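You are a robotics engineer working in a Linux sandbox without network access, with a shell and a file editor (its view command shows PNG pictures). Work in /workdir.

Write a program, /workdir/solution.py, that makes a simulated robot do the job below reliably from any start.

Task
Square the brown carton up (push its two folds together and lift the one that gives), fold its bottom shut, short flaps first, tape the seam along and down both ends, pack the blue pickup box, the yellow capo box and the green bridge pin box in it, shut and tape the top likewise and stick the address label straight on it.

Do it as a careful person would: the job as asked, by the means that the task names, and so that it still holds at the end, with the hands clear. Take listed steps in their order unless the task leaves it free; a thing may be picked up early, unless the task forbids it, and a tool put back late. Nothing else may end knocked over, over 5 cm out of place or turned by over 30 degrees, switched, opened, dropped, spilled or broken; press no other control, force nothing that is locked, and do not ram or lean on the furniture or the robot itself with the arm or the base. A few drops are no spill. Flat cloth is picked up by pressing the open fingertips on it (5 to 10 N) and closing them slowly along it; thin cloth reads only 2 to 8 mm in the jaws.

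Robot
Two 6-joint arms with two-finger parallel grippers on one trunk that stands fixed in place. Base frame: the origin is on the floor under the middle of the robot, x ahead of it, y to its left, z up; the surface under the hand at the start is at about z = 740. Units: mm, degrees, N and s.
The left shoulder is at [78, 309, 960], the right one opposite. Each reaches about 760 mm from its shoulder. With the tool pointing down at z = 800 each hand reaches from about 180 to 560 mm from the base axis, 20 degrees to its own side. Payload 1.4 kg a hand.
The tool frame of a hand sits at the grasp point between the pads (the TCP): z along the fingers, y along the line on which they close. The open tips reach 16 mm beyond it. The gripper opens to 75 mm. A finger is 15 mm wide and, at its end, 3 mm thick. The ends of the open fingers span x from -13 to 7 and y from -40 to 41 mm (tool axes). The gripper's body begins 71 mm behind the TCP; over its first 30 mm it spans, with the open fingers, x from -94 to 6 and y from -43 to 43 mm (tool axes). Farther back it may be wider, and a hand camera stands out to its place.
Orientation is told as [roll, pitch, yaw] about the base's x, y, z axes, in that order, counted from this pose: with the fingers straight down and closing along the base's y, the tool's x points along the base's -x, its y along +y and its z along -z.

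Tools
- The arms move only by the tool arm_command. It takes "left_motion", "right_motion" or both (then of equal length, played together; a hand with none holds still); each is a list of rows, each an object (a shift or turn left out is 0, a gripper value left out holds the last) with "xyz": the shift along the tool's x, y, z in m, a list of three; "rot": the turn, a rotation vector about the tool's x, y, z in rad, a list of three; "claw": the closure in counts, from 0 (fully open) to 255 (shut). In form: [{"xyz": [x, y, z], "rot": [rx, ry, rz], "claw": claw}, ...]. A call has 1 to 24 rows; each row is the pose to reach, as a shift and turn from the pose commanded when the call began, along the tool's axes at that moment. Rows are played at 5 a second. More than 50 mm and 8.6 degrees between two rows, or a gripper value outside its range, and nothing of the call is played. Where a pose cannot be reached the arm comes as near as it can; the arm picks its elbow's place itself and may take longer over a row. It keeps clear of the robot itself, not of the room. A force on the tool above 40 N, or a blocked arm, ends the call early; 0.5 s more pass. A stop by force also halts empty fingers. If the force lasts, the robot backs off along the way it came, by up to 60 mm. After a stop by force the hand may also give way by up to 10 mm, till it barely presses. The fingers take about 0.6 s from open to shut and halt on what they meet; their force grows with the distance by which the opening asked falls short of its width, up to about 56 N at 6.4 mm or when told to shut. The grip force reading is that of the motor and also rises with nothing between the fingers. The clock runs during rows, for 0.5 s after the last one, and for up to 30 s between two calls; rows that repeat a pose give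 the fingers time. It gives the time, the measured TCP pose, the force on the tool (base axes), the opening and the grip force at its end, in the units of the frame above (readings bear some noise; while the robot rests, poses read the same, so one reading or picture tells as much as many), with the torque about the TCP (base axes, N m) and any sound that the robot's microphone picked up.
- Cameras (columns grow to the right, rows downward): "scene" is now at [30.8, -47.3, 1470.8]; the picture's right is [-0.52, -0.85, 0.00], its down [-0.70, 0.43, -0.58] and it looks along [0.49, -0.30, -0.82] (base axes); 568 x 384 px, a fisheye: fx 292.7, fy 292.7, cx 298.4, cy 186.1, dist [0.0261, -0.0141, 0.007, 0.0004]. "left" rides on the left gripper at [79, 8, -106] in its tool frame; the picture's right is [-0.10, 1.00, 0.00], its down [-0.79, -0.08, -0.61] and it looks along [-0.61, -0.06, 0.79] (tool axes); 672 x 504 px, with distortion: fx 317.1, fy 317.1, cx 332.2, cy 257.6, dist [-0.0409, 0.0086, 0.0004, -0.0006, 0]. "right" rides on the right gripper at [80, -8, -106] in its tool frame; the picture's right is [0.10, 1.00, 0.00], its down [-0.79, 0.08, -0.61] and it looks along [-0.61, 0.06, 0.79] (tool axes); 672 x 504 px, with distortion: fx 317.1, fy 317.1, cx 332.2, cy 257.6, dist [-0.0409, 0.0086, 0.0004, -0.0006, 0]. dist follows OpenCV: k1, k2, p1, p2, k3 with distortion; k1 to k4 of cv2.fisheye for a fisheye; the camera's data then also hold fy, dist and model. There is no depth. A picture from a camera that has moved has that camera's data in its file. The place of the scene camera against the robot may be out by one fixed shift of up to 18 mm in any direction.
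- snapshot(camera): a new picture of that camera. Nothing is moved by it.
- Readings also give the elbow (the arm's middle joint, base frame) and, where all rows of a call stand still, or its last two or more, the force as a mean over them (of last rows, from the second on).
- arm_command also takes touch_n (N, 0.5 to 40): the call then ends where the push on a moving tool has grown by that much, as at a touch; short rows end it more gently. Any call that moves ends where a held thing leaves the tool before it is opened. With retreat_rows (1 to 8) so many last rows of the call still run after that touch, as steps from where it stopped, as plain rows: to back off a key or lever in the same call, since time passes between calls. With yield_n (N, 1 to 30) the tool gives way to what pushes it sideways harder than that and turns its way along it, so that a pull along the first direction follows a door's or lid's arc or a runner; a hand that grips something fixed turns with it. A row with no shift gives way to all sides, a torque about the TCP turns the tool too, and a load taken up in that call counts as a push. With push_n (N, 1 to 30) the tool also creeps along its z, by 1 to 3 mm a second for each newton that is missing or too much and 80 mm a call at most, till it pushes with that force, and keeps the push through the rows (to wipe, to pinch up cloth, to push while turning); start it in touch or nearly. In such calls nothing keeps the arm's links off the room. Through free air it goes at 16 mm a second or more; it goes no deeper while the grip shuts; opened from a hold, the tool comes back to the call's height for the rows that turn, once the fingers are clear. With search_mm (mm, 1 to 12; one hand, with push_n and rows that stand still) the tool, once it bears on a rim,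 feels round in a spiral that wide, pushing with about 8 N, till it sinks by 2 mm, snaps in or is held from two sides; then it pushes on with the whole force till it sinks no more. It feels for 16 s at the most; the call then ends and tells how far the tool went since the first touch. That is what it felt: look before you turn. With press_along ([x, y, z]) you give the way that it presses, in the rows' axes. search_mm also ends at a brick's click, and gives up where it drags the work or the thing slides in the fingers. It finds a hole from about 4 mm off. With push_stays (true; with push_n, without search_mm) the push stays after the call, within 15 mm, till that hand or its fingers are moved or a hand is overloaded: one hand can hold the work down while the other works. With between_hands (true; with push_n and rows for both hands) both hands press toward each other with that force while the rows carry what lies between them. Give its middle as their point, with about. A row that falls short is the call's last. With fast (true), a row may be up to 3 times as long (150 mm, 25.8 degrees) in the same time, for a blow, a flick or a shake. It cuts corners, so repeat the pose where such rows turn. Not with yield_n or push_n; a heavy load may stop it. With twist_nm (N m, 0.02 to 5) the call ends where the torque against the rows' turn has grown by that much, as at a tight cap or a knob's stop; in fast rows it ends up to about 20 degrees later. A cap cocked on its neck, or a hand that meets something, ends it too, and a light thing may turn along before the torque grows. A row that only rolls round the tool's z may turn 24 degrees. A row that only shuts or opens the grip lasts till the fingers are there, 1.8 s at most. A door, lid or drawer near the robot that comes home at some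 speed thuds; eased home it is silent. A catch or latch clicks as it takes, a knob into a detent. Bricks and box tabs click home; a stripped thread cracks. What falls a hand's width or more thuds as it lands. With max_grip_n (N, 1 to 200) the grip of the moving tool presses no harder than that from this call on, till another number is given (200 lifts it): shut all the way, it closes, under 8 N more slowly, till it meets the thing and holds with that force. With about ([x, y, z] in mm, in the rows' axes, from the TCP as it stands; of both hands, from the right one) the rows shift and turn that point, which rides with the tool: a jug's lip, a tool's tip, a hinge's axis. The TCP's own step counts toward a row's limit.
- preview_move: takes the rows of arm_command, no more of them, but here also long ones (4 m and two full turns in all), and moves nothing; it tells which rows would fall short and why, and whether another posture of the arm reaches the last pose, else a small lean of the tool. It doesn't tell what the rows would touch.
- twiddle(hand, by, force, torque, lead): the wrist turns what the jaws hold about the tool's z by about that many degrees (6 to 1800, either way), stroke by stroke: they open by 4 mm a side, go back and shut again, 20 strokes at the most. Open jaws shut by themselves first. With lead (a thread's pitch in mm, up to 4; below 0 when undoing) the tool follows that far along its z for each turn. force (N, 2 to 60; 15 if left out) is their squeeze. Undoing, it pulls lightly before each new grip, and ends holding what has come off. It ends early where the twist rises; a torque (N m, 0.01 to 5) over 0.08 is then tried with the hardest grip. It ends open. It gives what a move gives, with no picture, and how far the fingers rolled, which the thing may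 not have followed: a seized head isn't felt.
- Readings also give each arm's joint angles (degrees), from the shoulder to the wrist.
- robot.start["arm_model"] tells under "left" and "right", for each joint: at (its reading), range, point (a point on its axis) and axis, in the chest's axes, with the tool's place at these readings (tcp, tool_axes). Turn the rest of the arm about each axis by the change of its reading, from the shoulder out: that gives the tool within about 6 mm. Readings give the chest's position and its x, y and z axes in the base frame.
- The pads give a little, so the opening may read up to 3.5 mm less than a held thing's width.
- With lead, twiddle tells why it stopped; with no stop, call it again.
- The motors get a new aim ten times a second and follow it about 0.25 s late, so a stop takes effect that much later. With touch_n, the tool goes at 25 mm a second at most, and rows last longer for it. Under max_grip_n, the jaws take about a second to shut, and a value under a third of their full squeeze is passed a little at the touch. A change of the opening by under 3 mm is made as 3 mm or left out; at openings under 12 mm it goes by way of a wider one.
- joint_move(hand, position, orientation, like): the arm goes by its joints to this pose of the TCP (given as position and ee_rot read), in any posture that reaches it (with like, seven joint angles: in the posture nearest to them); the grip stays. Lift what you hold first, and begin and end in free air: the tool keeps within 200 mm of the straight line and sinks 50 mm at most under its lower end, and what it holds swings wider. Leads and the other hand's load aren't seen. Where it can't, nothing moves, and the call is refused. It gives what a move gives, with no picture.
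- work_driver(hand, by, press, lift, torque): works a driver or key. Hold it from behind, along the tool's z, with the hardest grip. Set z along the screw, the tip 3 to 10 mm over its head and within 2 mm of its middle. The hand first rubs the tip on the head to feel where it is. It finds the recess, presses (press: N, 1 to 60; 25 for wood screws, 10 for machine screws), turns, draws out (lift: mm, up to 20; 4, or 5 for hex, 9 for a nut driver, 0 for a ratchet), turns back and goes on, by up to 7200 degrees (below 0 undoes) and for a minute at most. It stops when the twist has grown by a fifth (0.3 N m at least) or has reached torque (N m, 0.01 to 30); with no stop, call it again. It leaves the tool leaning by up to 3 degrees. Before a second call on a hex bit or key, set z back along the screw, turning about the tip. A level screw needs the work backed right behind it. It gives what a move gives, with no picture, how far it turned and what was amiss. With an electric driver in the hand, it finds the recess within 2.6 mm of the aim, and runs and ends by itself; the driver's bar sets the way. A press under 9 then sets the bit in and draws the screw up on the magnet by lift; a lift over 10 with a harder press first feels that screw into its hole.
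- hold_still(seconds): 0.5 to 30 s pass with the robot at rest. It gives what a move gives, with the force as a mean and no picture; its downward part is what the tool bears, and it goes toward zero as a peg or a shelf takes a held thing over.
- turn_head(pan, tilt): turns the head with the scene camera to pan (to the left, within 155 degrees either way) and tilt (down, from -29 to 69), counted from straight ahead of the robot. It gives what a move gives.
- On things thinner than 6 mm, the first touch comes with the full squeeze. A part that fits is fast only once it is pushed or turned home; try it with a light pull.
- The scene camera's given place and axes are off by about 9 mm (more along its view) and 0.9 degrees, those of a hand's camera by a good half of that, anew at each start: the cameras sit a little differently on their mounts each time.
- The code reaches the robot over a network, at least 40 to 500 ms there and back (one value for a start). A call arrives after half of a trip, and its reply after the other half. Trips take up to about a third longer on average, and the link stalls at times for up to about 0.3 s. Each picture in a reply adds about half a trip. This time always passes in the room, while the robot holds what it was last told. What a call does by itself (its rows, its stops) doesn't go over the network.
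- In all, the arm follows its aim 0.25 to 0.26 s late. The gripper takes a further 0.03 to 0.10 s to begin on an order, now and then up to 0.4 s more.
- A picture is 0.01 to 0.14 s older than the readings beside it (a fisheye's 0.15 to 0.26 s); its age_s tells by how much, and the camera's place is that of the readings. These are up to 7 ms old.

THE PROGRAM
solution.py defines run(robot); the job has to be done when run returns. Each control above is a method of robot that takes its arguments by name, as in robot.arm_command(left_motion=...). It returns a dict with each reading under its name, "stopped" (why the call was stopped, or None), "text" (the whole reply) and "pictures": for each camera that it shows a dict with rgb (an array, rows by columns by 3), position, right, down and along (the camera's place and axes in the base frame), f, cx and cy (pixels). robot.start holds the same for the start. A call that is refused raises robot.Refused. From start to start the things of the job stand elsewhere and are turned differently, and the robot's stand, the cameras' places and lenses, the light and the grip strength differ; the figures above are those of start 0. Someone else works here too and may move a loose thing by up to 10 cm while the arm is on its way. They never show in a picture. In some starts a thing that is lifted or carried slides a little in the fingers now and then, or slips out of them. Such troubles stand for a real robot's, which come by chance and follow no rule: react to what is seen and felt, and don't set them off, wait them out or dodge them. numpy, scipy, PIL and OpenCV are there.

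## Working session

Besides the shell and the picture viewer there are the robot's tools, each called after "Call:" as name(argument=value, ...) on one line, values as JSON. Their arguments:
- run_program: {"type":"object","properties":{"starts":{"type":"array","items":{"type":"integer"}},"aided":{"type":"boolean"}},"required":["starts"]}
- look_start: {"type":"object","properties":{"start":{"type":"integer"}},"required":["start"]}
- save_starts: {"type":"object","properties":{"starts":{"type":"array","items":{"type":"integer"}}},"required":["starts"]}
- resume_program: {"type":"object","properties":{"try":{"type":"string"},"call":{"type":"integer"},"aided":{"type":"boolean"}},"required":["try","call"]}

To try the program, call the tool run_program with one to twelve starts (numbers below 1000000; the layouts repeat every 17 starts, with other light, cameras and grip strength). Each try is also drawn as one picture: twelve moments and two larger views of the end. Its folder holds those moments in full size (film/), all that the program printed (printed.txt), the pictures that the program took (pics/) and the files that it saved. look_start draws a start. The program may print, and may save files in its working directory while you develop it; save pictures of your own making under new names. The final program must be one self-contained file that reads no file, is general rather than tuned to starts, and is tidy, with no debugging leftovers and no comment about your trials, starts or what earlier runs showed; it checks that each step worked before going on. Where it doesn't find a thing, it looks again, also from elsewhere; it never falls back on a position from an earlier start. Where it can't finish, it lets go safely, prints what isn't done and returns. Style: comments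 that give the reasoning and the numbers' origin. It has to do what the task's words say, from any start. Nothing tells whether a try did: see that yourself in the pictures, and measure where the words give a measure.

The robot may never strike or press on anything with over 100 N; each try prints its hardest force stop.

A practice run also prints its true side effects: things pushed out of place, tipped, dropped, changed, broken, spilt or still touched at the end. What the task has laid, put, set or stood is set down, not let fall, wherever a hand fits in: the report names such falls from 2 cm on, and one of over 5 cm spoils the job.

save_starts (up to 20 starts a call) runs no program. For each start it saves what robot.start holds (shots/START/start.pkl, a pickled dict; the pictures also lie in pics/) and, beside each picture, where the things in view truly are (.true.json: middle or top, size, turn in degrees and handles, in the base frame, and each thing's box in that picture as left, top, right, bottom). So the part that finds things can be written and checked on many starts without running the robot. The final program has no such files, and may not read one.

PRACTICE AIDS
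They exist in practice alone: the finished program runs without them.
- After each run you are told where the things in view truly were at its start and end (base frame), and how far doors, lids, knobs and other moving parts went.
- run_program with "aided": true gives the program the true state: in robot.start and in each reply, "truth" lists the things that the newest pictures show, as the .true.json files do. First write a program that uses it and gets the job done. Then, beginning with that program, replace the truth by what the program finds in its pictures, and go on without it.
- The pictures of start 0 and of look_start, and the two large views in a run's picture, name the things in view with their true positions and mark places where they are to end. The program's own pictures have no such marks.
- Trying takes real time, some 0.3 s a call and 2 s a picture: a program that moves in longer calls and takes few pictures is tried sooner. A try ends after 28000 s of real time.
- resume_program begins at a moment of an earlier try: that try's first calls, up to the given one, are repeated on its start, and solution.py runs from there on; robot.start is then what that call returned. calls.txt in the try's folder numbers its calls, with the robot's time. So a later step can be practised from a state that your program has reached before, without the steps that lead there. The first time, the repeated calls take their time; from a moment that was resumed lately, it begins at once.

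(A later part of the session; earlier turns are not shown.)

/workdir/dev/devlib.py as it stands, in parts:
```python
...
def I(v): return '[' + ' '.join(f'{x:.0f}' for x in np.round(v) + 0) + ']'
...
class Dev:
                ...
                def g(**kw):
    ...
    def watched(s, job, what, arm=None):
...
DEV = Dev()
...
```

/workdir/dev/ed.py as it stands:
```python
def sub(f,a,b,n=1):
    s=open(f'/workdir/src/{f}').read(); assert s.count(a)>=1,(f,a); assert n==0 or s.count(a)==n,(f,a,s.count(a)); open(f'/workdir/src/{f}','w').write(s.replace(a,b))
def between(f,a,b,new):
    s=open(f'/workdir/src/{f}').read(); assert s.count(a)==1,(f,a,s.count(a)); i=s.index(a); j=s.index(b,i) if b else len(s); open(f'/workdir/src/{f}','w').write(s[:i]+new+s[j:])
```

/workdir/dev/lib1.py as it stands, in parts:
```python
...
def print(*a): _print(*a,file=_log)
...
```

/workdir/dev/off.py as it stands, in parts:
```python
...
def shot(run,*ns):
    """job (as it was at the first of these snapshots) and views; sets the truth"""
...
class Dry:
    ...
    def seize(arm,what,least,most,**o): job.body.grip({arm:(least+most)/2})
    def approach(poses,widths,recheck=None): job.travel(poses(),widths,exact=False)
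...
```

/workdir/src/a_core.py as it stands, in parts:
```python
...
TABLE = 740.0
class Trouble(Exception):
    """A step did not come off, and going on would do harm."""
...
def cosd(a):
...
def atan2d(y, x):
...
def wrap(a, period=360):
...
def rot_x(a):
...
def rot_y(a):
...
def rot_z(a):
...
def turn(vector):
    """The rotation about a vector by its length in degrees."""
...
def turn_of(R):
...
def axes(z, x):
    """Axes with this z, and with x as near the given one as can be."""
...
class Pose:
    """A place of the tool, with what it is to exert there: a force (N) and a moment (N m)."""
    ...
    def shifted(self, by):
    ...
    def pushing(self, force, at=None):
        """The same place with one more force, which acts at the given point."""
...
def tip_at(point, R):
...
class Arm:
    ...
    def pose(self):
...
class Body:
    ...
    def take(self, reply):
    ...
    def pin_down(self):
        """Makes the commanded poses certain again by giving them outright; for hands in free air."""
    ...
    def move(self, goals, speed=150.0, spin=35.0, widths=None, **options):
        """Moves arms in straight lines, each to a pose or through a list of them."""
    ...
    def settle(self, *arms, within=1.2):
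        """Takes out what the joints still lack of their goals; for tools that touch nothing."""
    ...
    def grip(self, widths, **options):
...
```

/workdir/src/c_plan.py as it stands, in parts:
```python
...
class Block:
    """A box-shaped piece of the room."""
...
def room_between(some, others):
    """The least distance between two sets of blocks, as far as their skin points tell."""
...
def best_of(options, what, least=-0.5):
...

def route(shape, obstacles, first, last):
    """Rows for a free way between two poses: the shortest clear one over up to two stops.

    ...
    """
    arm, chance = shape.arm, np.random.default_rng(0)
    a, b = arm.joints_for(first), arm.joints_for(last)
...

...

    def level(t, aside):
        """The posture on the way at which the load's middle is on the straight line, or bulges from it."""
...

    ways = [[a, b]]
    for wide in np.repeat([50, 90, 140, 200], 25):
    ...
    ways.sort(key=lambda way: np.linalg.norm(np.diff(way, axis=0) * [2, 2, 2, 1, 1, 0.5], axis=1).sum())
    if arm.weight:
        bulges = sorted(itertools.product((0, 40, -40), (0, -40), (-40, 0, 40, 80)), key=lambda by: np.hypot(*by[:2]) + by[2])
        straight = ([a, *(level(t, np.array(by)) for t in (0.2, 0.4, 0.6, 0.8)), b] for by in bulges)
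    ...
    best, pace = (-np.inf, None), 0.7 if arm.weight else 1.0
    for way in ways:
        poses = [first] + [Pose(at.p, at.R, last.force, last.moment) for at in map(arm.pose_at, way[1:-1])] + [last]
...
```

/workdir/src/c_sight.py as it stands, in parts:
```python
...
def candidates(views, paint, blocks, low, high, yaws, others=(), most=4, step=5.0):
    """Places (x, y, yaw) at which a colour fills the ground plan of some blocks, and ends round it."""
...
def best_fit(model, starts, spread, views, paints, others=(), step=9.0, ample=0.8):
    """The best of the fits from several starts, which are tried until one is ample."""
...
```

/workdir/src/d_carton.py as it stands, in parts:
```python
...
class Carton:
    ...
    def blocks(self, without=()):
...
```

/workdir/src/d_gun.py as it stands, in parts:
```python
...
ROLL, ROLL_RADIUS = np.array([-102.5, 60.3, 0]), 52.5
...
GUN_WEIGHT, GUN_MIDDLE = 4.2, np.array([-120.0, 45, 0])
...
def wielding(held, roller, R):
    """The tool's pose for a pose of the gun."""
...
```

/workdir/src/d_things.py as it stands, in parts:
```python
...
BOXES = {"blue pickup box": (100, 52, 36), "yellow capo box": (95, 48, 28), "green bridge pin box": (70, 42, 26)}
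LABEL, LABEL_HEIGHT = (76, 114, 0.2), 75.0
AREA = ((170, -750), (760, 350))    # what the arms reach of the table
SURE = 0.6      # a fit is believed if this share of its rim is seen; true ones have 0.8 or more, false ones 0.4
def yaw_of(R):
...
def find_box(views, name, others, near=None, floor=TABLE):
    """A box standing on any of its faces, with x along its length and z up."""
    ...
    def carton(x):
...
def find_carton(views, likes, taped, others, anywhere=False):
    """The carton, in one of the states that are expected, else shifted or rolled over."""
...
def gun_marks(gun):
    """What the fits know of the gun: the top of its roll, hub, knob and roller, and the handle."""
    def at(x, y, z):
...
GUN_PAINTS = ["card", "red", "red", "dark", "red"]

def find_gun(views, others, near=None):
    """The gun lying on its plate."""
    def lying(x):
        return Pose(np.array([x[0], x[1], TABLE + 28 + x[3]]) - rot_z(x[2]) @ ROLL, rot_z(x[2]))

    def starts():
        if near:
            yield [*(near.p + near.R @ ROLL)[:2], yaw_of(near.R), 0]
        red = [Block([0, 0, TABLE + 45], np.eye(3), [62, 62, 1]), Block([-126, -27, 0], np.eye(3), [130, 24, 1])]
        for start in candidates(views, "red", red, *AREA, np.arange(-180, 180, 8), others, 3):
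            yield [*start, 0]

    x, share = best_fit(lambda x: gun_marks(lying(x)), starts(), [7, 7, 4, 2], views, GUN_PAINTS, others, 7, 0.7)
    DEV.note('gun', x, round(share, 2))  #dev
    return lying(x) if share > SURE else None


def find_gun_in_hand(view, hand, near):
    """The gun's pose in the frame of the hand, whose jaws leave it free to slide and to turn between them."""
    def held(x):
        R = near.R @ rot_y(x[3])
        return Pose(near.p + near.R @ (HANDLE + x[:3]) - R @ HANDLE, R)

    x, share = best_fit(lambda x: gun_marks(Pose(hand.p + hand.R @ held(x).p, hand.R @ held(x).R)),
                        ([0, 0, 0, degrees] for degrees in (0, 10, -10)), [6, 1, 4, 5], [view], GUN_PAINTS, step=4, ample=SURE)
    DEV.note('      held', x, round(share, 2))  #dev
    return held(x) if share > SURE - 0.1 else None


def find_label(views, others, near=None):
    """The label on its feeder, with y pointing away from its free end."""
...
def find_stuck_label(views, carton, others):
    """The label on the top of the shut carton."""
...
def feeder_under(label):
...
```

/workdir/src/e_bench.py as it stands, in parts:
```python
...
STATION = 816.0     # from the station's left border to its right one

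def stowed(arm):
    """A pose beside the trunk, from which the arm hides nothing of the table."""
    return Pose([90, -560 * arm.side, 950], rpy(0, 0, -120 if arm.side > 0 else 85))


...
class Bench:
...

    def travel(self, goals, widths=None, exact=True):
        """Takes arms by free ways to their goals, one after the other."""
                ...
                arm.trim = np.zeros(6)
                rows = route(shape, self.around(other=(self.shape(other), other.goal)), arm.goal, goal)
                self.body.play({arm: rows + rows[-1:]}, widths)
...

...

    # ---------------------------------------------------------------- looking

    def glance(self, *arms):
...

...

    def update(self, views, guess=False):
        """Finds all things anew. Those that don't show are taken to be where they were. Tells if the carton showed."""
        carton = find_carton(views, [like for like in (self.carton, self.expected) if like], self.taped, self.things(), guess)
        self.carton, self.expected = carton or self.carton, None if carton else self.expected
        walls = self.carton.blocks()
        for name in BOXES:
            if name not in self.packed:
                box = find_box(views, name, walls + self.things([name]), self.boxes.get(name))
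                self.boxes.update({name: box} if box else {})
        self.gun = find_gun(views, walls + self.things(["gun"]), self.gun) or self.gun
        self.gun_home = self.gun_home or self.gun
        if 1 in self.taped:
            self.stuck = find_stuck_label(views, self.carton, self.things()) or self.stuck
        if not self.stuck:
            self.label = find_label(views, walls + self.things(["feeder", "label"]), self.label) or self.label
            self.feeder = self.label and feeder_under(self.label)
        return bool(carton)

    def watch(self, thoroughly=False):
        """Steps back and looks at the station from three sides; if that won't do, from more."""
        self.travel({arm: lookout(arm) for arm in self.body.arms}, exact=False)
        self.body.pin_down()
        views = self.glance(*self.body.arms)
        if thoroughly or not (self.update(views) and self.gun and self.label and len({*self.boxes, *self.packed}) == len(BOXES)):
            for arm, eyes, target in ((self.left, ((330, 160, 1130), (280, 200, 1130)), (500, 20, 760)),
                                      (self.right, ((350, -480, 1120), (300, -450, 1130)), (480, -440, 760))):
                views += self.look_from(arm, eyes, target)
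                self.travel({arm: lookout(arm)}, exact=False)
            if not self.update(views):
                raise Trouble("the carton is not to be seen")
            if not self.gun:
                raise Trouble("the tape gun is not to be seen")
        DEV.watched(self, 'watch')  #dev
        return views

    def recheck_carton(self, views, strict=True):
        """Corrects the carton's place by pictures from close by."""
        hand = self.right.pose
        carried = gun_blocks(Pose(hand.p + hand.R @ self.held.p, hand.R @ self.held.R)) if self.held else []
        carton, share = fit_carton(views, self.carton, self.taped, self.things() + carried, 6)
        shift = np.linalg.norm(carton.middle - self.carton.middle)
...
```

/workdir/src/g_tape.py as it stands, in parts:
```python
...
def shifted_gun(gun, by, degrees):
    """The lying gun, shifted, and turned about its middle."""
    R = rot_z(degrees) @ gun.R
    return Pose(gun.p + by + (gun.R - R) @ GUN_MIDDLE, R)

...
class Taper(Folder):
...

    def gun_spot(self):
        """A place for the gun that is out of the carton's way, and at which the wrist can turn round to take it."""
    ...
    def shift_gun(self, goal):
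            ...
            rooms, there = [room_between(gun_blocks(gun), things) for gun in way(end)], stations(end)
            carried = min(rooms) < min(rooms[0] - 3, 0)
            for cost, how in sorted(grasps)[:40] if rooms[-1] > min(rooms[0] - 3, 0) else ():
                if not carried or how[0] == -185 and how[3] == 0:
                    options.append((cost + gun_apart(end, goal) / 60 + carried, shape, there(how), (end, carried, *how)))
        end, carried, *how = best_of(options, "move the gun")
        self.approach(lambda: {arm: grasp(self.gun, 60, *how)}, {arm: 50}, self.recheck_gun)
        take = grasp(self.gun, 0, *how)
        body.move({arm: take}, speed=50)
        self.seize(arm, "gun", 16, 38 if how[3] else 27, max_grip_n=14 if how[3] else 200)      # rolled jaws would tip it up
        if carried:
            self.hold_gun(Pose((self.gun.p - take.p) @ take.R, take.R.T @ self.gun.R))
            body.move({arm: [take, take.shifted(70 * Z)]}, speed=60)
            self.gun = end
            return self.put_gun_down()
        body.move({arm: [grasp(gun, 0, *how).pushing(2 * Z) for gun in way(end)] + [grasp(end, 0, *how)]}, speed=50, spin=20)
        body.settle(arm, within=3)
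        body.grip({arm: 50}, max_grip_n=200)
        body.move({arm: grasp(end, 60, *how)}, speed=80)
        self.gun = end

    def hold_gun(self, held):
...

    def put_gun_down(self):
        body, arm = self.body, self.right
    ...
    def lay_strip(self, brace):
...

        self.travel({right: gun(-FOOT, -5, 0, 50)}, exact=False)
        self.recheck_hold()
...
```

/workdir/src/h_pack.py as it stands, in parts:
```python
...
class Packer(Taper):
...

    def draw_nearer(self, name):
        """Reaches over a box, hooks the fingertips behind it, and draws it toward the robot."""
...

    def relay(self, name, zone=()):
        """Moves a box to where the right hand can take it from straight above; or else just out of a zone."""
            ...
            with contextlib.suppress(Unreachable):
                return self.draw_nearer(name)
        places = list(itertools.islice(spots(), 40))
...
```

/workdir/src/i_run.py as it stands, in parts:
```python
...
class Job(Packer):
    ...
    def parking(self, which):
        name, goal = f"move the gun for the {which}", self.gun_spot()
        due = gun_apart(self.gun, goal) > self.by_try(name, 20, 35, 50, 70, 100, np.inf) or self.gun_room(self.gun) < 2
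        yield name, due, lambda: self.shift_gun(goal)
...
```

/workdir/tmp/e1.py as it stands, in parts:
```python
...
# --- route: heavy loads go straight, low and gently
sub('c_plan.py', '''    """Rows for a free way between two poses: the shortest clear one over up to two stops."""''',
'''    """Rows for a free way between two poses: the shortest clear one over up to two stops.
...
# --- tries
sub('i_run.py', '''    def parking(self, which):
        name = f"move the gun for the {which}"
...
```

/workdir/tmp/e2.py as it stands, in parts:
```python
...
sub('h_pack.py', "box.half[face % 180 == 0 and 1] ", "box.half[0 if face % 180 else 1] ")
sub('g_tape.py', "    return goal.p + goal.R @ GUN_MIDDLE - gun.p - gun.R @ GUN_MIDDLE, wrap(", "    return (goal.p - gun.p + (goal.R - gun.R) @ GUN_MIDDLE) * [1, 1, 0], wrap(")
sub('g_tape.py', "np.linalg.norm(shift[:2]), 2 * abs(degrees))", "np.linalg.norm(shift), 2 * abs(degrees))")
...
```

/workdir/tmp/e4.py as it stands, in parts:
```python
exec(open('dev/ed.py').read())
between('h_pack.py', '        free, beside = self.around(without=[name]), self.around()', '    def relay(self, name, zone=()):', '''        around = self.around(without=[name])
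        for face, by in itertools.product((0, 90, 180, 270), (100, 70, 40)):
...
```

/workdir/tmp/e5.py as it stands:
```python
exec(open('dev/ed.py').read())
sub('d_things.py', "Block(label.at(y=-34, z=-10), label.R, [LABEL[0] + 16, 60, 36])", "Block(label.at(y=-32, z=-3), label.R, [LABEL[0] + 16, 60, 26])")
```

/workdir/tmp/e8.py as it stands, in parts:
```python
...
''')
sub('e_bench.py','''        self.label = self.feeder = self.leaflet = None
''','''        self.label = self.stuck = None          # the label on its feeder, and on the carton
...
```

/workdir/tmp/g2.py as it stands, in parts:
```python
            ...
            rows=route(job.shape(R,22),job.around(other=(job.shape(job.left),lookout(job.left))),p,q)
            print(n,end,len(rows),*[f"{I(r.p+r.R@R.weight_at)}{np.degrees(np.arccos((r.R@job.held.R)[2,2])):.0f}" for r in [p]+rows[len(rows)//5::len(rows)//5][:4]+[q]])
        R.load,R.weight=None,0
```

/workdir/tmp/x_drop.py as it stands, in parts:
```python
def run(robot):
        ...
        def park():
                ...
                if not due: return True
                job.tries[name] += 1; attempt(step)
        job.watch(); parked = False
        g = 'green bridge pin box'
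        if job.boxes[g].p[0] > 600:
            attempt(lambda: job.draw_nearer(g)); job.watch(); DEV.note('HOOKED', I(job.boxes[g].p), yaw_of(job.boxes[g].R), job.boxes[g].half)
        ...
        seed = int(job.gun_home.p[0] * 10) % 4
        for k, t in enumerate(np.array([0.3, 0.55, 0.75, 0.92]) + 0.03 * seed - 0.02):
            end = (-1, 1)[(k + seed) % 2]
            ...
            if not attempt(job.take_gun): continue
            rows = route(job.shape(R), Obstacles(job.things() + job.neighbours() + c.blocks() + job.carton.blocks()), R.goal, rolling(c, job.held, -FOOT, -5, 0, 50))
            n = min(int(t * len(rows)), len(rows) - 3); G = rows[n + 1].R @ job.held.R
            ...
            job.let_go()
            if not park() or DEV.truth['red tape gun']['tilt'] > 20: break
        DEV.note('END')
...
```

View /workdir/tmp/m.png

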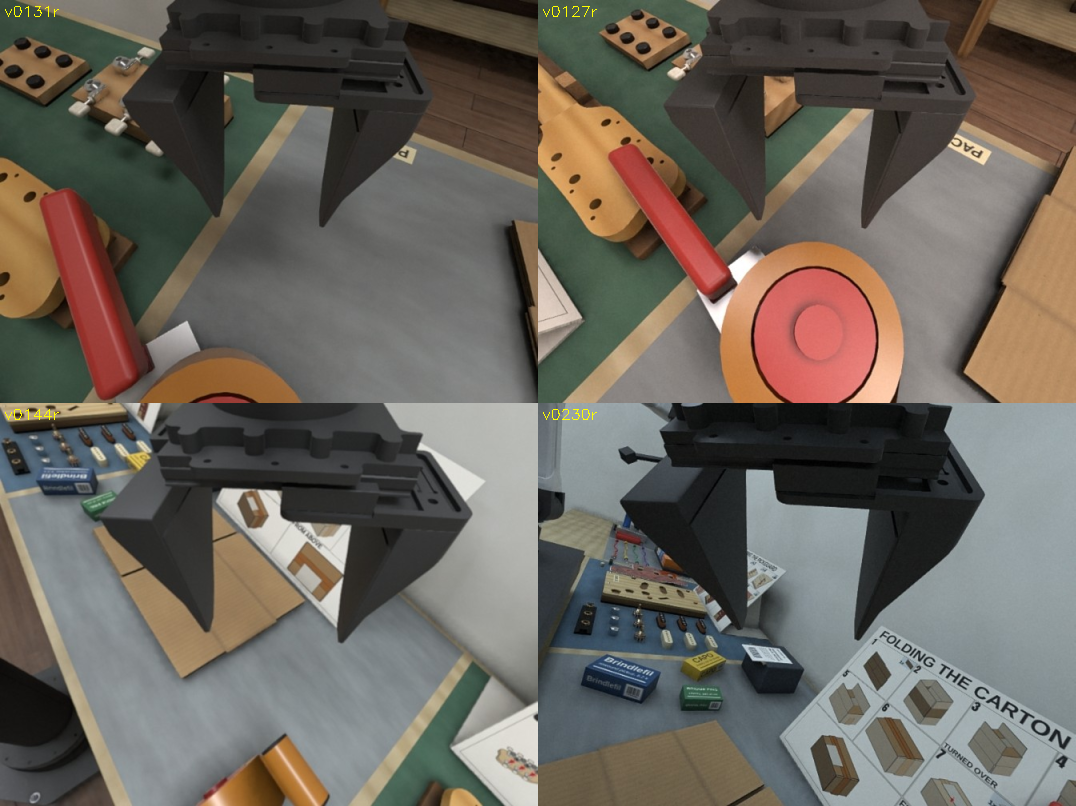

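```bash
cd /workdir && cat > tmp/e6.py <<'EOF'
exec(open('dev/ed.py').read())
# route: preferred ways instead of the level ones
between('c_plan.py', 'def route(', '    arm, chance = shape.arm', '''def route(shape, obstacles, first, last, preferred=()):
    """Rows for a free way between two poses: the first clear one of the preferred lists of stops, else the shortest one found."""
''')
between('c_plan.py', '    def level(t, aside):', '    ways = [[a, b]]', '')
between('c_plan.py', '    if arm.weight:\n        bulges', '    for way in ways:', '''    ways = [[a, *map(arm.joints_for, stops), b] for stops in preferred] + ways
    best, pace = (-np.inf, None), 0.7 if arm.weight else 1.0        # a heavy load goes gently
''')
sub('e_bench.py', 'def travel(self, goals, widths=None, exact=True):', 'def travel(self, goals, widths=None, exact=True, preferred=()):')
sub('e_bench.py', 'other.goal)), arm.goal, goal)', 'other.goal)), arm.goal, goal, preferred)')
# the hook is for boxes and the gun
between('h_pack.py', '    def draw_nearer(self, name):', '    def relay(self, name, zone=()):', '')
sub('h_pack.py', 'return self.draw_nearer(name)', 'return self.draw_box_nearer(name)')
sub('h_pack.py', '    def relay(self, name, zone=()):', '''    def draw_box_nearer(self, name):
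        shift = self.draw_nearer(name, lambda: self.boxes[name], functools.partial(self.recheck_box, name))
        self.boxes[name].p += shift

    def relay(self, name, zone=()):''')
sub('e_bench.py', '''    # ---------------------------------------------------------------- looking
''', '''    def draw_nearer(self, name, block, recheck):
        """Reaches over a thing that is too far off to be taken, hooks the fingertips behind it, and draws it in.

        block is a function that gives its block as last seen. Returns the shift.
        """
        body, box, around, options = self.body, block(), self.around(without=[name]), []
        others = self.things([name]) + self.carton.blocks()

        def hook(by, depth, out, aside, lean, spin):
            """The pose at which the fingers, 8 mm thick, bear on the upper edge of a face, and reach so far past it."""
            box, R = block(), leaning(rot_z(aside) @ out, lean, -out) @ rot_z(spin)
            return tip_at(box.p + (abs(out @ box.R) @ box.half + 8 / cosd(lean) - by) * out + box.half[2] * Z + depth * R[:, 2], R)

        for face, by in itertools.product((0, 90, 180, 270), (100, 70, 40)):
            out = box.R @ rot_z(face) @ X
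            if out[0] > 0.55 and min(room_between([Block(box.p - t * by * out, box.R, 2 * box.half)], others) for t in (0.5, 1)) > 6:
                for arm, gap, *how in itertools.product(body.arms, (10, 5), [out], (0, 20, -20), (20, 27, 34, 41, 48), (0, 90, -90)):
                    width = 0 if how[3] else box.half[0 if face % 180 else 1]       # two fingertips side by side keep it straight
                    options.append((1 - by * out[0] / 80 - gap / 25 + abs(how[1]) / 60 + how[2] / 100 + abs(how[3]) / 300, self.shape(arm, width),
                                    [(hook(*step, *how), around) for step in ((-gap, 16), (-gap, -25), (by, 16))], (arm, width, gap, by, *how)))
        arm, width, gap, by, *how = best_of(options, "reach behind the " + name, -0.7)
        self.approach(lambda: {arm: hook(-gap, -25, *how)}, {arm: width}, recheck)
        body.move({arm: hook(-gap, 16, *how)}, speed=30)
        body.move({arm: [hook(*step, *how) for step in ((by, 16), (by - 10, 10), (by - 10, -25))]}, speed=40)
        return -by * how[0]

    # ---------------------------------------------------------------- looking
''')
# the gun may lie aslant
between('d_things.py', 'def find_gun(views', 'def find_gun_in_hand', '''def find_gun(views, others, near=None):
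    """The gun lying on its plate: flat, or else propped up on something."""
    def lying(x):
        R = rot_z(x[2]) @ rot_y(x[4]) @ rot_x(x[5])
        lowest = min((R @ [along, across, -28])[2] for along, across in ((12, 0), (-60, 90), (-150, 90), (-160, 20)))
        return Pose([*x[:2] - (R @ ROLL)[:2], TABLE - lowest + x[3]], R)

    @functools.cache
    def anywhere():
        red = [Block([0, 0, TABLE + 45], np.eye(3), [62, 62, 1]), Block([-126, -27, 0], np.eye(3), [130, 24, 1])]
        return list(candidates(views, "red", red, *AREA, np.arange(-180, 180, 8), others, 3))

    def starts(tilts):
        if near:
            yield [*(near.p + near.R @ ROLL)[:2], yaw_of(near.R), 0, *Rotation.from_matrix(near.R).as_euler("ZYX", True)[1:] * (len(tilts) > 1)]
        yield from ([*start, 0, *tilt] for start in anywhere() for tilt in tilts)

    for tilts, loose in (([(0, 0)], [7, 7, 4, 2, 0.1, 0.1]), ([(12, 0), (6, 10), (6, -10), (-8, 0)], [10, 10, 5, 4, 7, 7])):
        x, share = best_fit(lambda x: gun_marks(lying(x)), starts(tilts), loose, views, GUN_PAINTS, others, 7, 0.7)
        DEV.note('gun', x, round(share, 2))  #dev
        if share > SURE:
            return lying(x)
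    return None


''')
sub('d_things.py', "AREA = ((170, -750), (760, 350))", "AREA = ((170, -800), (800, 350))")
sub('g_tape.py', '''    """The lying gun, shifted, and turned about its middle."""
    R = rot_z(degrees) @ gun.R
    return Pose(gun.p + by + (gun.R - R) @ GUN_MIDDLE, R)''', '''    """The gun, shifted, and turned about its middle, as it lies flat there."""
    R = rot_z(yaw_of(gun.R) + degrees)
    return Pose((gun.p + by + (gun.R - R) @ GUN_MIDDLE) * [1, 1, 0] + (TABLE + 28) * Z, R)


def propped(gun):
    return gun.R[2, 2] < cosd(5)''')
sub('g_tape.py', "            carried = min(rooms) < min(rooms[0] - 3, 0)\n", "            blocked = min(rooms) < min(rooms[0] - 3, 0)\n")
sub('g_tape.py', '''                if not carried or how[0] == -185 and how[3] == 0:
                    options.append((cost + gun_apart(end, goal) / 60 + carried, shape, there(how), (end, carried, *how)))
        end, carried, *how = best_of(options, "move the gun")
''', '''                carried = (blocked or propped(self.gun)) and how[0] == -185 and abs(how[3]) < 20      # held near its middle, it can be
                if carried or not blocked:
                    cost += gun_apart(end, goal) / 60 + blocked + 2 * (propped(self.gun) and not carried)
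                    options.append((cost, shape, there(how), (end, carried, *how)))
        try:
            end, carried, *how = best_of(options, "move the gun")
        except Unreachable:
            shift = self.draw_nearer("gun", self.gun_roll, self.recheck_gun)
            self.gun = shifted_gun(self.gun, shift, 0)
            return
''')
sub('g_tape.py', '''        self.seize(arm, "gun", 16, 38 if how[3] else 27, max_grip_n=14 if how[3] else 200)      # rolled jaws would tip it up
''', '''        self.seize(arm, "gun", 16, 38 if how[3] else 27, max_grip_n=14 if how[3] and not carried else 200)      # rolled jaws tip it up
''')
sub('g_tape.py', '''            self.hold_gun(Pose((self.gun.p - take.p) @ take.R, take.R.T @ self.gun.R))
            body.move({arm: [take, take.shifted(70 * Z)]}, speed=60)
            self.gun = end
            return self.put_gun_down()
        body.move({arm: [grasp(gun, 0, *how).pushing(2 * Z) for gun in way(end)] + [grasp(end, 0, *how)]}, speed=50, spin=20)
        body.settle(arm, within=3)
        body.grip({arm: 50}, max_grip_n=200)
        body.move({arm: grasp(end, 60, *how)}, speed=80)
        self.gun = end
''', '''            square = grasp(self.gun, 0, *how[:3], 0)
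            self.hold_gun(Pose((self.gun.p - square.p) @ square.R, square.R.T @ self.gun.R))
            body.move({arm: [take, take.shifted(70 * Z)]}, speed=60)
            self.gun = end
            self.put_gun_down()
        else:
            body.move({arm: [grasp(gun, 0, *how).pushing(2 * Z) for gun in way(end)[1:]] + [grasp(end, 0, *how)]}, speed=50, spin=20)
            body.grip({arm: 50}, max_grip_n=200)
            body.move({arm: grasp(end, 60, *how)}, speed=80)
            self.gun = end
''')
sub('g_tape.py', "options.append((cost, shape, there(how), (end, carried, *how)))", "options.append((cost, shape, there((*how[:3], 0) if carried else how), (end, carried, *how)))")
sub('g_tape.py', '''    def gun_spot(self):''', '''    def gun_roll(self):
        """A block round the roll, with one face toward the right arm."""
        middle = self.gun.p + self.gun.R @ ROLL
        return Block(middle, axes(Z, middle - self.right.base), [2 * ROLL_RADIUS, 2 * ROLL_RADIUS, 48])

    def gun_spot(self):''')
sub('g_tape.py', '''    def put_gun_down(self):''', '''    def ways_up(self, last):
        """Ways to stand the gun up, the most careful one first.

        It is turned round level before its handle rises, and kept low and over the station: should it
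        slip, it then falls on its plate, and on nothing else.
        """
        arm, held, ways = self.right, self.held, []
        start, end = (Pose(pose.p + pose.R @ held.p, pose.R @ held.R) for pose in (arm.goal, last))
        yaw, heading = yaw_of(start.R), 180 + wrap(atan2d(end.R[1, 2], end.R[0, 2]) - 180)
        yaw, rise = heading - (heading - yaw + 60) % 360 + 60, turn_of(rot_z(-heading) @ end.R)
        for late, *bulge in itertools.product((0.55, 0.35, 0.1), (30, -30, -90), (70, 35, 0, -40), (0, 50, 110)):
            stops, harm = [], 1.5 * (0.55 - late) + bulge[2] / 150
            for t in np.arange(1, 8) / 8:
                level, up = rot_z(yaw + t * (heading - yaw)), max(0, t - late) / (1 - late)
                R = level @ turn(up * rise)
                roller = (1 - t) * (start.p + start.R @ GUN_MIDDLE) + t * (end.p + end.R @ GUN_MIDDLE) - R @ GUN_MIDDLE
                roller = np.r_[roller[:2], (1 - up) * start.p[2] + up * end.p[2]] + 4 * t * (1 - t) * np.array(bulge)
                stops.append(wielding(held, roller, R))
                harm += (max(0, self.border - STATION - (roller + level @ [-295, 32, 0])[1]) / 300 +
                         max(0, self.front + 60 - (roller + level @ GUN_MIDDLE)[0]) / 100)
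            if min(map(arm.room, stops)) > 4:
                ways.append((harm, stops))
        DEV.note('ways up', len(ways), np.round(sorted(w[0] for w in ways)[:1], 2))  #dev
        return [stops for _, stops in sorted(ways, key=lambda way: way[0])]

    def put_gun_down(self):''')
sub('g_tape.py', "        self.travel({right: gun(-FOOT, -5, 0, 50)}, exact=False)", "        self.travel({right: gun(-FOOT, -5, 0, 50)}, exact=False, preferred=self.ways_up(gun(-FOOT, -5, 0, 50)))")
sub('i_run.py', "or self.gun_room(self.gun) < 2", "or self.gun_room(self.gun) < 2 or propped(self.gun)")
EOF
python3 tmp/e6.py; export OMP_NUM_THREADS=1 OPENBLAS_NUM_THREADS=1
sed -i 's/,p,q)$/,p,q,job.ways_up(q))/; s/^        a,b=job.at_handle(job.gun,80),\(.*\)$/        a,b=job.at_handle(job.gun,80),\1; R.goal=a; t0=time.time()/; s/print(n,end,len(rows),/print(n,end,len(rows),f"{time.time()-t0:.1f}s",job.border-816,/' tmp/g2.py
sed -i 's/{np.degrees(np.arccos((r.R@job.held.R)\[2,2\])):.0f}"/{yaw_of(r.R@job.held.R):.0f}\/{np.degrees(np.arccos((r.R@job.held.R)[2,2])):.0f}"/' tmp/g2.py
dev/py tmp/g2.py 0 1 6 7 8 9 10 13 | cut -c1-170
cat > tmp/g5.py <<'EOF'
from off import *
import re
for s in (0,9,13,7):
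    run=f'102_start{s}'; L=open(f'/workdir/runs/{run}/log.txt').read().split('\n')
    k=max(i for i,l in enumerate(L) if l.startswith('DROP')); n=int(next(l for l in L[k:] if ' watch ' in l).split()[0])
    ns=sorted(int(f[-8:-4]) for f in glob.glob(f'/workdir/runs/{run}/q*.pkl')); ns=[m for m in ns if m<=n][-5:]
    job,views=shot(run,*ns); t0=time.time(); g=find_gun(views,job.carton.blocks()+job.things(['gun']),job.gun); t=DEV.truth['red tape gun']
    print(s,round(time.time()-t0,1),g and (I(g.p+g.R@[-141.5,50.3,1]-DEV.at(t['centre'])),round(yaw_of(g.R)),round(np.degrees(np.arccos(g.R[2,2])))),t['yaw'],t['tilt'])
EOF
dev/py tmp/g5.py
```

```text
0 -1 47 0.5s -661.0 [447 -578 848]25/0 [447 -542 876]67/13 [455 -513 916]100/31 [472 -484 949]132/50 [499 -456 970]158/69 [534 -423 984]121/90
0 1 47 0.5s -661.0 [447 -578 848]25/0 [447 -542 866]67/13 [455 -513 890]100/31 [472 -484 908]132/50 [499 -456 914]158/69 [534 -423 911]121/90
1 -1 53 0.6s -656.0 [371 -616 848]9/0 [347 -571 848]55/0 [355 -532 871]95/11 [385 -499 923]129/36 [442 -465 959]158/60 [534 -423 984]121/90
1 1 53 0.6s -656.0 [371 -616 848]9/0 [347 -571 848]55/0 [354 -532 862]95/11 [385 -499 894]129/36 [442 -465 910]158/60 [534 -423 911]121/90
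6 -1 53 1.1s -611.0 [380 -544 848]14/0 [396 -545 848]59/0 [417 -530 871]98/11 [446 -509 924]131/36 [483 -476 960]159/60 [534 -423 984]121/90
6 1 53 1.0s -611.0 [380 -544 848]14/0 [396 -517 883]59/0 [416 -491 910]98/11 [446 -471 942]131/36 [484 -450 943]159/60 [534 -423 911]121/90
7 -1 53 0.3s -656.0 [452 -618 848]17/0 [426 -536 848]63/0 [433 -477 871]102/11 [463 -434 923]135/36 [518 -400 959]163/60 [609 -369 984]125/90
7 1 53 0.3s -656.0 [452 -618 848]17/0 [426 -536 848]63/0 [433 -477 862]102/11 [463 -434 894]135/36 [518 -400 910]163/60 [609 -369 911]125/90
8 -1 55 0.5s -701.0 [200 -614 848]-7/0 [250 -576 848]46/0 [310 -542 848]95/0 [370 -515 899]133/24 [432 -489 956]162/59 [491 -464 984]115/90
8 1 55 0.5s -701.0 [200 -614 848]-7/0 [250 -576 848]46/0 [310 -542 848]95/0 [370 -515 879]133/24 [432 -489 908]162/59 [491 -464 911]115/90
9 -1 47 0.7s -656.0 [441 -574 848]21/0 [421 -559 876]61/13 [413 -547 916]93/31 [413 -536 949]123/50 [423 -525 970]148/69 [442 -511 984]108/90
9 1 47 0.8s -656.0 [441 -574 848]21/0 [421 -528 901]61/13 [413 -501 938]93/31 [413 -484 955]123/50 [424 -478 946]148/69 [442 -481 911]108/90
10 -1 40 0.3s -716.0 [553 -577 848]31/0 [572 -517 896]64/22 [571 -478 921]92/42 [575 -458 936]113/61 [591 -431 957]129/78 [596 -374 984]125/90
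10 1 40 0.3s -716.0 [553 -577 848]31/0 [573 -518 877]64/22 [573 -479 885]92/42 [577 -460 885]113/61 [592 -431 892]129/78 [596 -374 911]125/90
13 -1 38 0.8s -611.0 [559 -503 848]36/0 [526 -492 937]66/21 [483 -498 991]89/40 [484 -485 991]107/58 [506 -462 979]121/74 [534 -423 984]121/90
13 1 39 0.8s -611.0 [559 -503 848]36/0 [545 -471 909]64/21 [519 -456 943]88/39 [495 -457 961]106/57 [495 -462 957]119/73 [534 -423 911]121/90
gun [ 525.3 -573.    58.8    1.7   -0.    -0.1] 0.47
gun [ 524.9 -578.1   58.7    1.     8.7  -10.2] 0.95
0 1.6 ('[-1 -1 6]', 59, 13) 58.0 13
gun [ 461.5 -729.4   74.7   -2.     0.    -0. ] 0.43
gun [ 475.  -728.6   69.6   -7.3   -1.7  -10.8] 0.5
9 1.9 None 53.0 15
gun [ 568.6 -508.6   90.7    7.3    0.1   -0.1] 0.56
gun [ 569.4 -511.5   81.2   -2.3    9.4  -10.5] 0.91
13 1.5 ('[-2 -1 3]', 81, 14) 81.0 14
gun [ 633.2 -430.5  139.8    4.1   -0.1    0. ] 0.54
gun [ 627.3 -428.8  139.9    0.4   -6.3   -4. ] 0.8
7 1.5 ('[1 0 -1]', 140, 7) 140.0 7
```

```bash
cd /workdir && export OMP_NUM_THREADS=1 OPENBLAS_NUM_THREADS=1; cat > tmp/e7.py <<'EOF'
exec(open('dev/ed.py').read())
sub('g_tape.py', "+ 4 * t * (1 - t) * np.array(bulge)", "+ np.sqrt(4 * t * (1 - t)) * np.array(bulge)")
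sub('g_tape.py', "(30, -30, -90), (70, 35, 0, -40), (0, 50, 110))", "(0, -45, -90, -135), (60, 30, 0, -40), (0, 45, 100))")
EOF
python3 tmp/e7.py; dev/py tmp/g2.py 0 9 10 13 | cut -c1-170; grep -n -A22 "^def candidates" src/c_sight.py; grep -n -A16 "^def best_fit" src/c_sight.py; L=$(awk '/^DROP/{f=1} f&&/ watch /{print $1; exit}' runs/102_start9/log.txt); python3 dev/mont.py tmp/m.png 3 0.55 $(ls runs/102_start9/v*.jpg | awk -v n=$L '{k=substr($0,length($0)-8,4)+0; if(k<=n)print}' | tail -5)
```

```text
0 -1 45 0.7s -661.0 [447 -578 848]25/0 [352 -539 848]71/0 [354 -506 881]109/15 [375 -478 933]141/41 [423 -449 967]167/67 [534 -423 984]121/90
0 1 45 0.7s -661.0 [447 -578 848]25/0 [352 -539 848]71/0 [354 -506 869]109/15 [375 -478 899]141/41 [423 -450 912]167/67 [534 -423 911]121/90
9 -1 47 1.2s -656.0 [441 -574 848]21/0 [442 -560 877]61/13 [442 -548 916]93/31 [442 -536 949]123/50 [443 -525 970]148/69 [442 -511 984]108/90
9 1 45 1.1s -656.0 [441 -574 848]21/0 [324 -551 887]65/0 [308 -530 913]102/15 [313 -514 943]132/41 [345 -497 945]156/67 [442 -481 911]108/90
10 -1 47 0.5s -716.0 [553 -577 848]31/0 [451 -530 876]72/13 [439 -492 916]105/31 [448 -454 949]137/50 [481 -417 970]163/69 [596 -374 984]125/90
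10 1 47 0.5s -716.0 [553 -577 848]31/0 [451 -530 866]72/13 [439 -492 891]105/31 [448 -454 908]137/50 [481 -417 914]163/69 [596 -374 911]125/90
13 -1 47 0.9s -611.0 [559 -503 848]36/0 [441 -517 876]75/13 [417 -508 917]106/31 [413 -493 949]136/50 [433 -472 970]161/69 [534 -423 984]121/90
13 1 47 1.0s -611.0 [559 -503 848]36/0 [479 -517 866]75/13 [462 -508 891]106/31 [457 -493 908]136/50 [469 -472 914]161/69 [534 -423 911]121/90
134:def candidates(views, paint, blocks, low, high, yaws, others=(), most=4, step=5.0):
135-    """Places (x, y, yaw) at which a colour fills the ground plan of some blocks, and ends round it."""
136-    reach = int(max(np.linalg.norm(block.p[:2]) + np.linalg.norm(block.half[:2]) for block in blocks) / step) + 6
137-    # Seen at a slant, a thing smears over any one plane; only its plan is covered both high up and low down.
138-    (upper, cells), (lower, _) = (from_above(views, paint, blocks[0].p[2] + up * blocks[0].half[2], np.subtract(low, step * reach),
139-                                             np.add(high, step * reach), others, step) for up in (0.8, -0.8))
140-    plan = np.minimum(upper, lower)
141-    grid, scores = np.stack(np.mgrid[-reach:reach + 1, -reach:reach + 1, :1], -1)[:, :, 0] * step, []
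142-    for yaw in yaws:
143-        inside = np.any([(abs((grid @ rot_z(yaw) - block.p * [1, 1, 0]) @ block.R) <= block.half).all(2) for block in blocks], 0)
144-        ring = cv2.dilate(inside.astype(np.uint8), np.ones((9, 9), np.uint8)) - inside
145-        scores.append(cv2.matchTemplate(plan, (inside / inside.sum() - ring / ring.sum()).astype(np.float32), cv2.TM_CCORR))
146-    scores, places = np.array(scores), []
147-    for _ in range(most):
148-        k, i, j = np.unravel_index(scores.argmax(), scores.shape)
149-        if scores[k, i, j] > 0.12:
150-            places.append([*cells[i + reach, j + reach, :2], yaws[k]])
151-        scores[max(k - 1, 0):k + 2, max(i - 4, 0):i + 5, max(j - 4, 0):j + 5] = -1
152-    return places
153-
154-
155-def best_fit(model, starts, spread, views, paints, others=(), step=9.0, ample=0.8):
156-    """The best of the fits from several starts, which are tried until one is ample."""
155:def best_fit(model, starts, spread, views, paints, others=(), step=9.0, ample=0.8):
156-    """The best of the fits from several starts, which are tried until one is ample."""
157-    best = (None, 0.0)
158-    for start in starts:
159-        found = fit(model, start, spread, views, paints, others, step)
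160-        if 0.25 < found[1] <= ample:        # partly on the thing; from there, the rest may be in reach
161-            found = max(found, fit(model, found[0], spread, views, paints, others, step), key=lambda found: found[1])
162-        best = max(best, found, key=lambda found: found[1])
163-        if best[1] > ample:
164-            break
165-    return best
```

View /workdir/tmp/m.png

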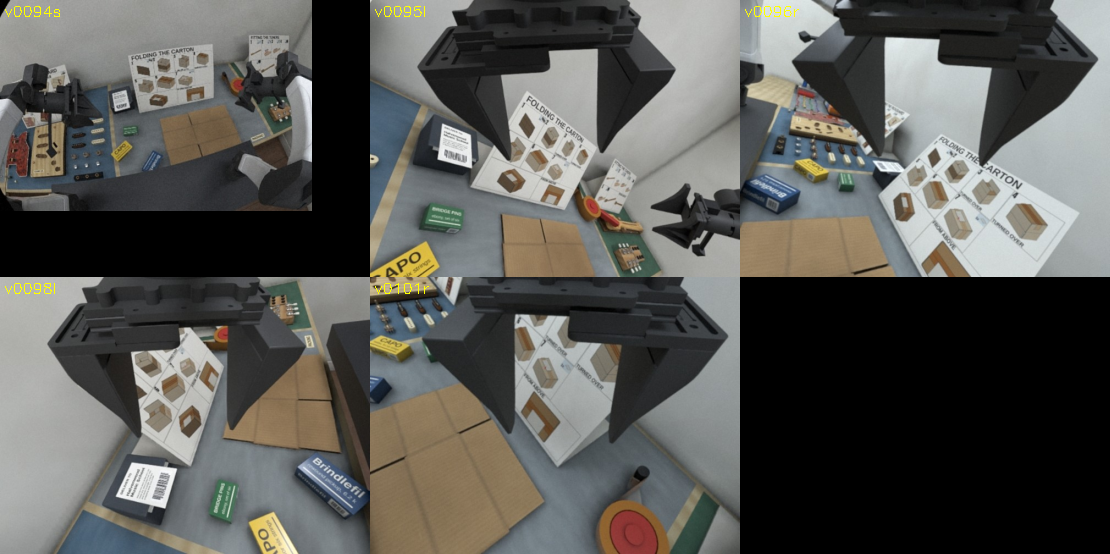

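```bash
cd /workdir && export OMP_NUM_THREADS=1 OPENBLAS_NUM_THREADS=1; cat > tmp/e8.py <<'EOF'
exec(open('dev/ed.py').read())
between('e_bench.py', '    def update(self, views, guess=False):', '    def recheck_carton(', '''    def update(self, views, guess=False):
        """Finds all things anew. Returns the names of those that don't show, which are taken to be where they were."""
        carton = find_carton(views, [like for like in (self.carton, self.expected) if like], self.taped, self.things(), guess)
        self.carton, self.expected = carton or self.carton, None if carton else self.expected
        walls, found = self.carton.blocks(), {"carton": carton}
        for name in BOXES:
            if name not in self.packed:
                found[name] = find_box(views, name, walls + self.things([name]), self.boxes.get(name))
                self.boxes.update({name: found[name]} if found[name] else {})
        found["gun"] = find_gun(views, walls + self.things(["gun"]), self.gun)
        self.gun = found["gun"] or self.gun
        self.gun_home = self.gun_home or self.gun
        if 1 in self.taped:
            self.stuck = find_stuck_label(views, self.carton, self.things()) or self.stuck
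        if not self.stuck:
            found["label"] = find_label(views, walls + self.things(["feeder", "label"]), self.label)
            self.label = found["label"] or self.label
            self.feeder = self.label and feeder_under(self.label)
        return [name for name, thing in found.items() if not thing]

    def watch(self, thoroughly=False):
        """Steps back and looks at the station from three sides; if that won't do, from more."""
        self.travel({arm: lookout(arm) for arm in self.body.arms}, exact=False)
        self.body.pin_down()
        views = self.glance(*self.body.arms)
        if thoroughly or "carton" in self.update(views) or not (self.gun and self.label and len({*self.boxes, *self.packed}) == len(BOXES)):
            for looks in SEARCH:
                for name, eye, target in looks:
                    arm = getattr(self, name)
                    views += self.look_from(arm, [np.add(eye, [back, 0, 0]) for back in (0, -50, -100)], target)
                    self.travel({arm: lookout(arm)}, exact=False)
                missing = self.update(views)
                if not missing:
                    break
            if "carton" in missing or not self.gun:
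                raise Trouble(f"the {' and the '.join(missing)} can't be seen")
        DEV.watched(self, 'watch')  #dev
        return views

''')
sub('e_bench.py', '''

def stowed(arm):''', '''# Rounds of looks for things that have gone missing: the hand, its camera's place, and the point to look at.
SEARCH = ((("left", (330, 160, 1130), (500, 20, 760)), ("right", (350, -480, 1120), (480, -440, 760))),
          (("right", (330, -560, 1120), (400, -640, 760)), ("left", (270, 60, 1120), (330, 0, 760))),
          (("right", (430, -520, 1100), (600, -520, 760)), ("left", (420, 120, 1100), (600, 60, 760))))


def stowed(arm):''')
EOF
python3 tmp/e8.py
sed -i 's/np.array(\[0.3, 0.55, 0.75, 0.92\]) + 0.03 \* seed - 0.02/np.array([0.25, 0.48, 0.68, 0.86]) + 0.035 * seed - 0.03/; s/R.goal, rolling(c, job.held, -FOOT, -5, 0, 50))/R.goal, rolling(c, job.held, -FOOT, -5, 0, 50), job.ways_up(rolling(c, job.held, -FOOT, -5, 0, 50)))/; s/if job.boxes\[g\].p\[0\] > 600:/if False:/' tmp/x_drop.py
sed -i "s/job.tries\[name\] += 1; attempt(step)/job.tries[name] += 1; shaken = not attempt(step)\n                if shaken: job.watch(True)/; s/\['tilt'\] > 20: break/['tilt'] > 25: break/" tmp/x_drop.py
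python3 dev/b.py < tmp/x_drop.py; grep -n "def aimed" -A10 src/b_view.py
```

```text
272:def aimed(eye, target, roll, arm):
273-    """The pose at which a hand camera at the eye has the target just clear of the fingertips."""
274-    R = axes(np.subtract(target, eye), -Z) @ rot_z(roll) @ rot_y(20)
275-    return Pose(eye - R @ [80, -8 * arm.side, -106], R)
276-
277-
278-# Eye, target and roll of the pictures for the calibration: all at least 20 cm above the table, toward
279-# the printed things on it, with the wrists turned every way.
280-SURVEY = {
281-    "left": [((230, 330, 1090), (560, 200, 740), 45), ((200, 200, 1000), (600, 60, 760), -10),
282-             ((250, 250, 1130), (560, 0, 760), -60), ((300, 200, 1060), (520, -150, 760), -20),
```

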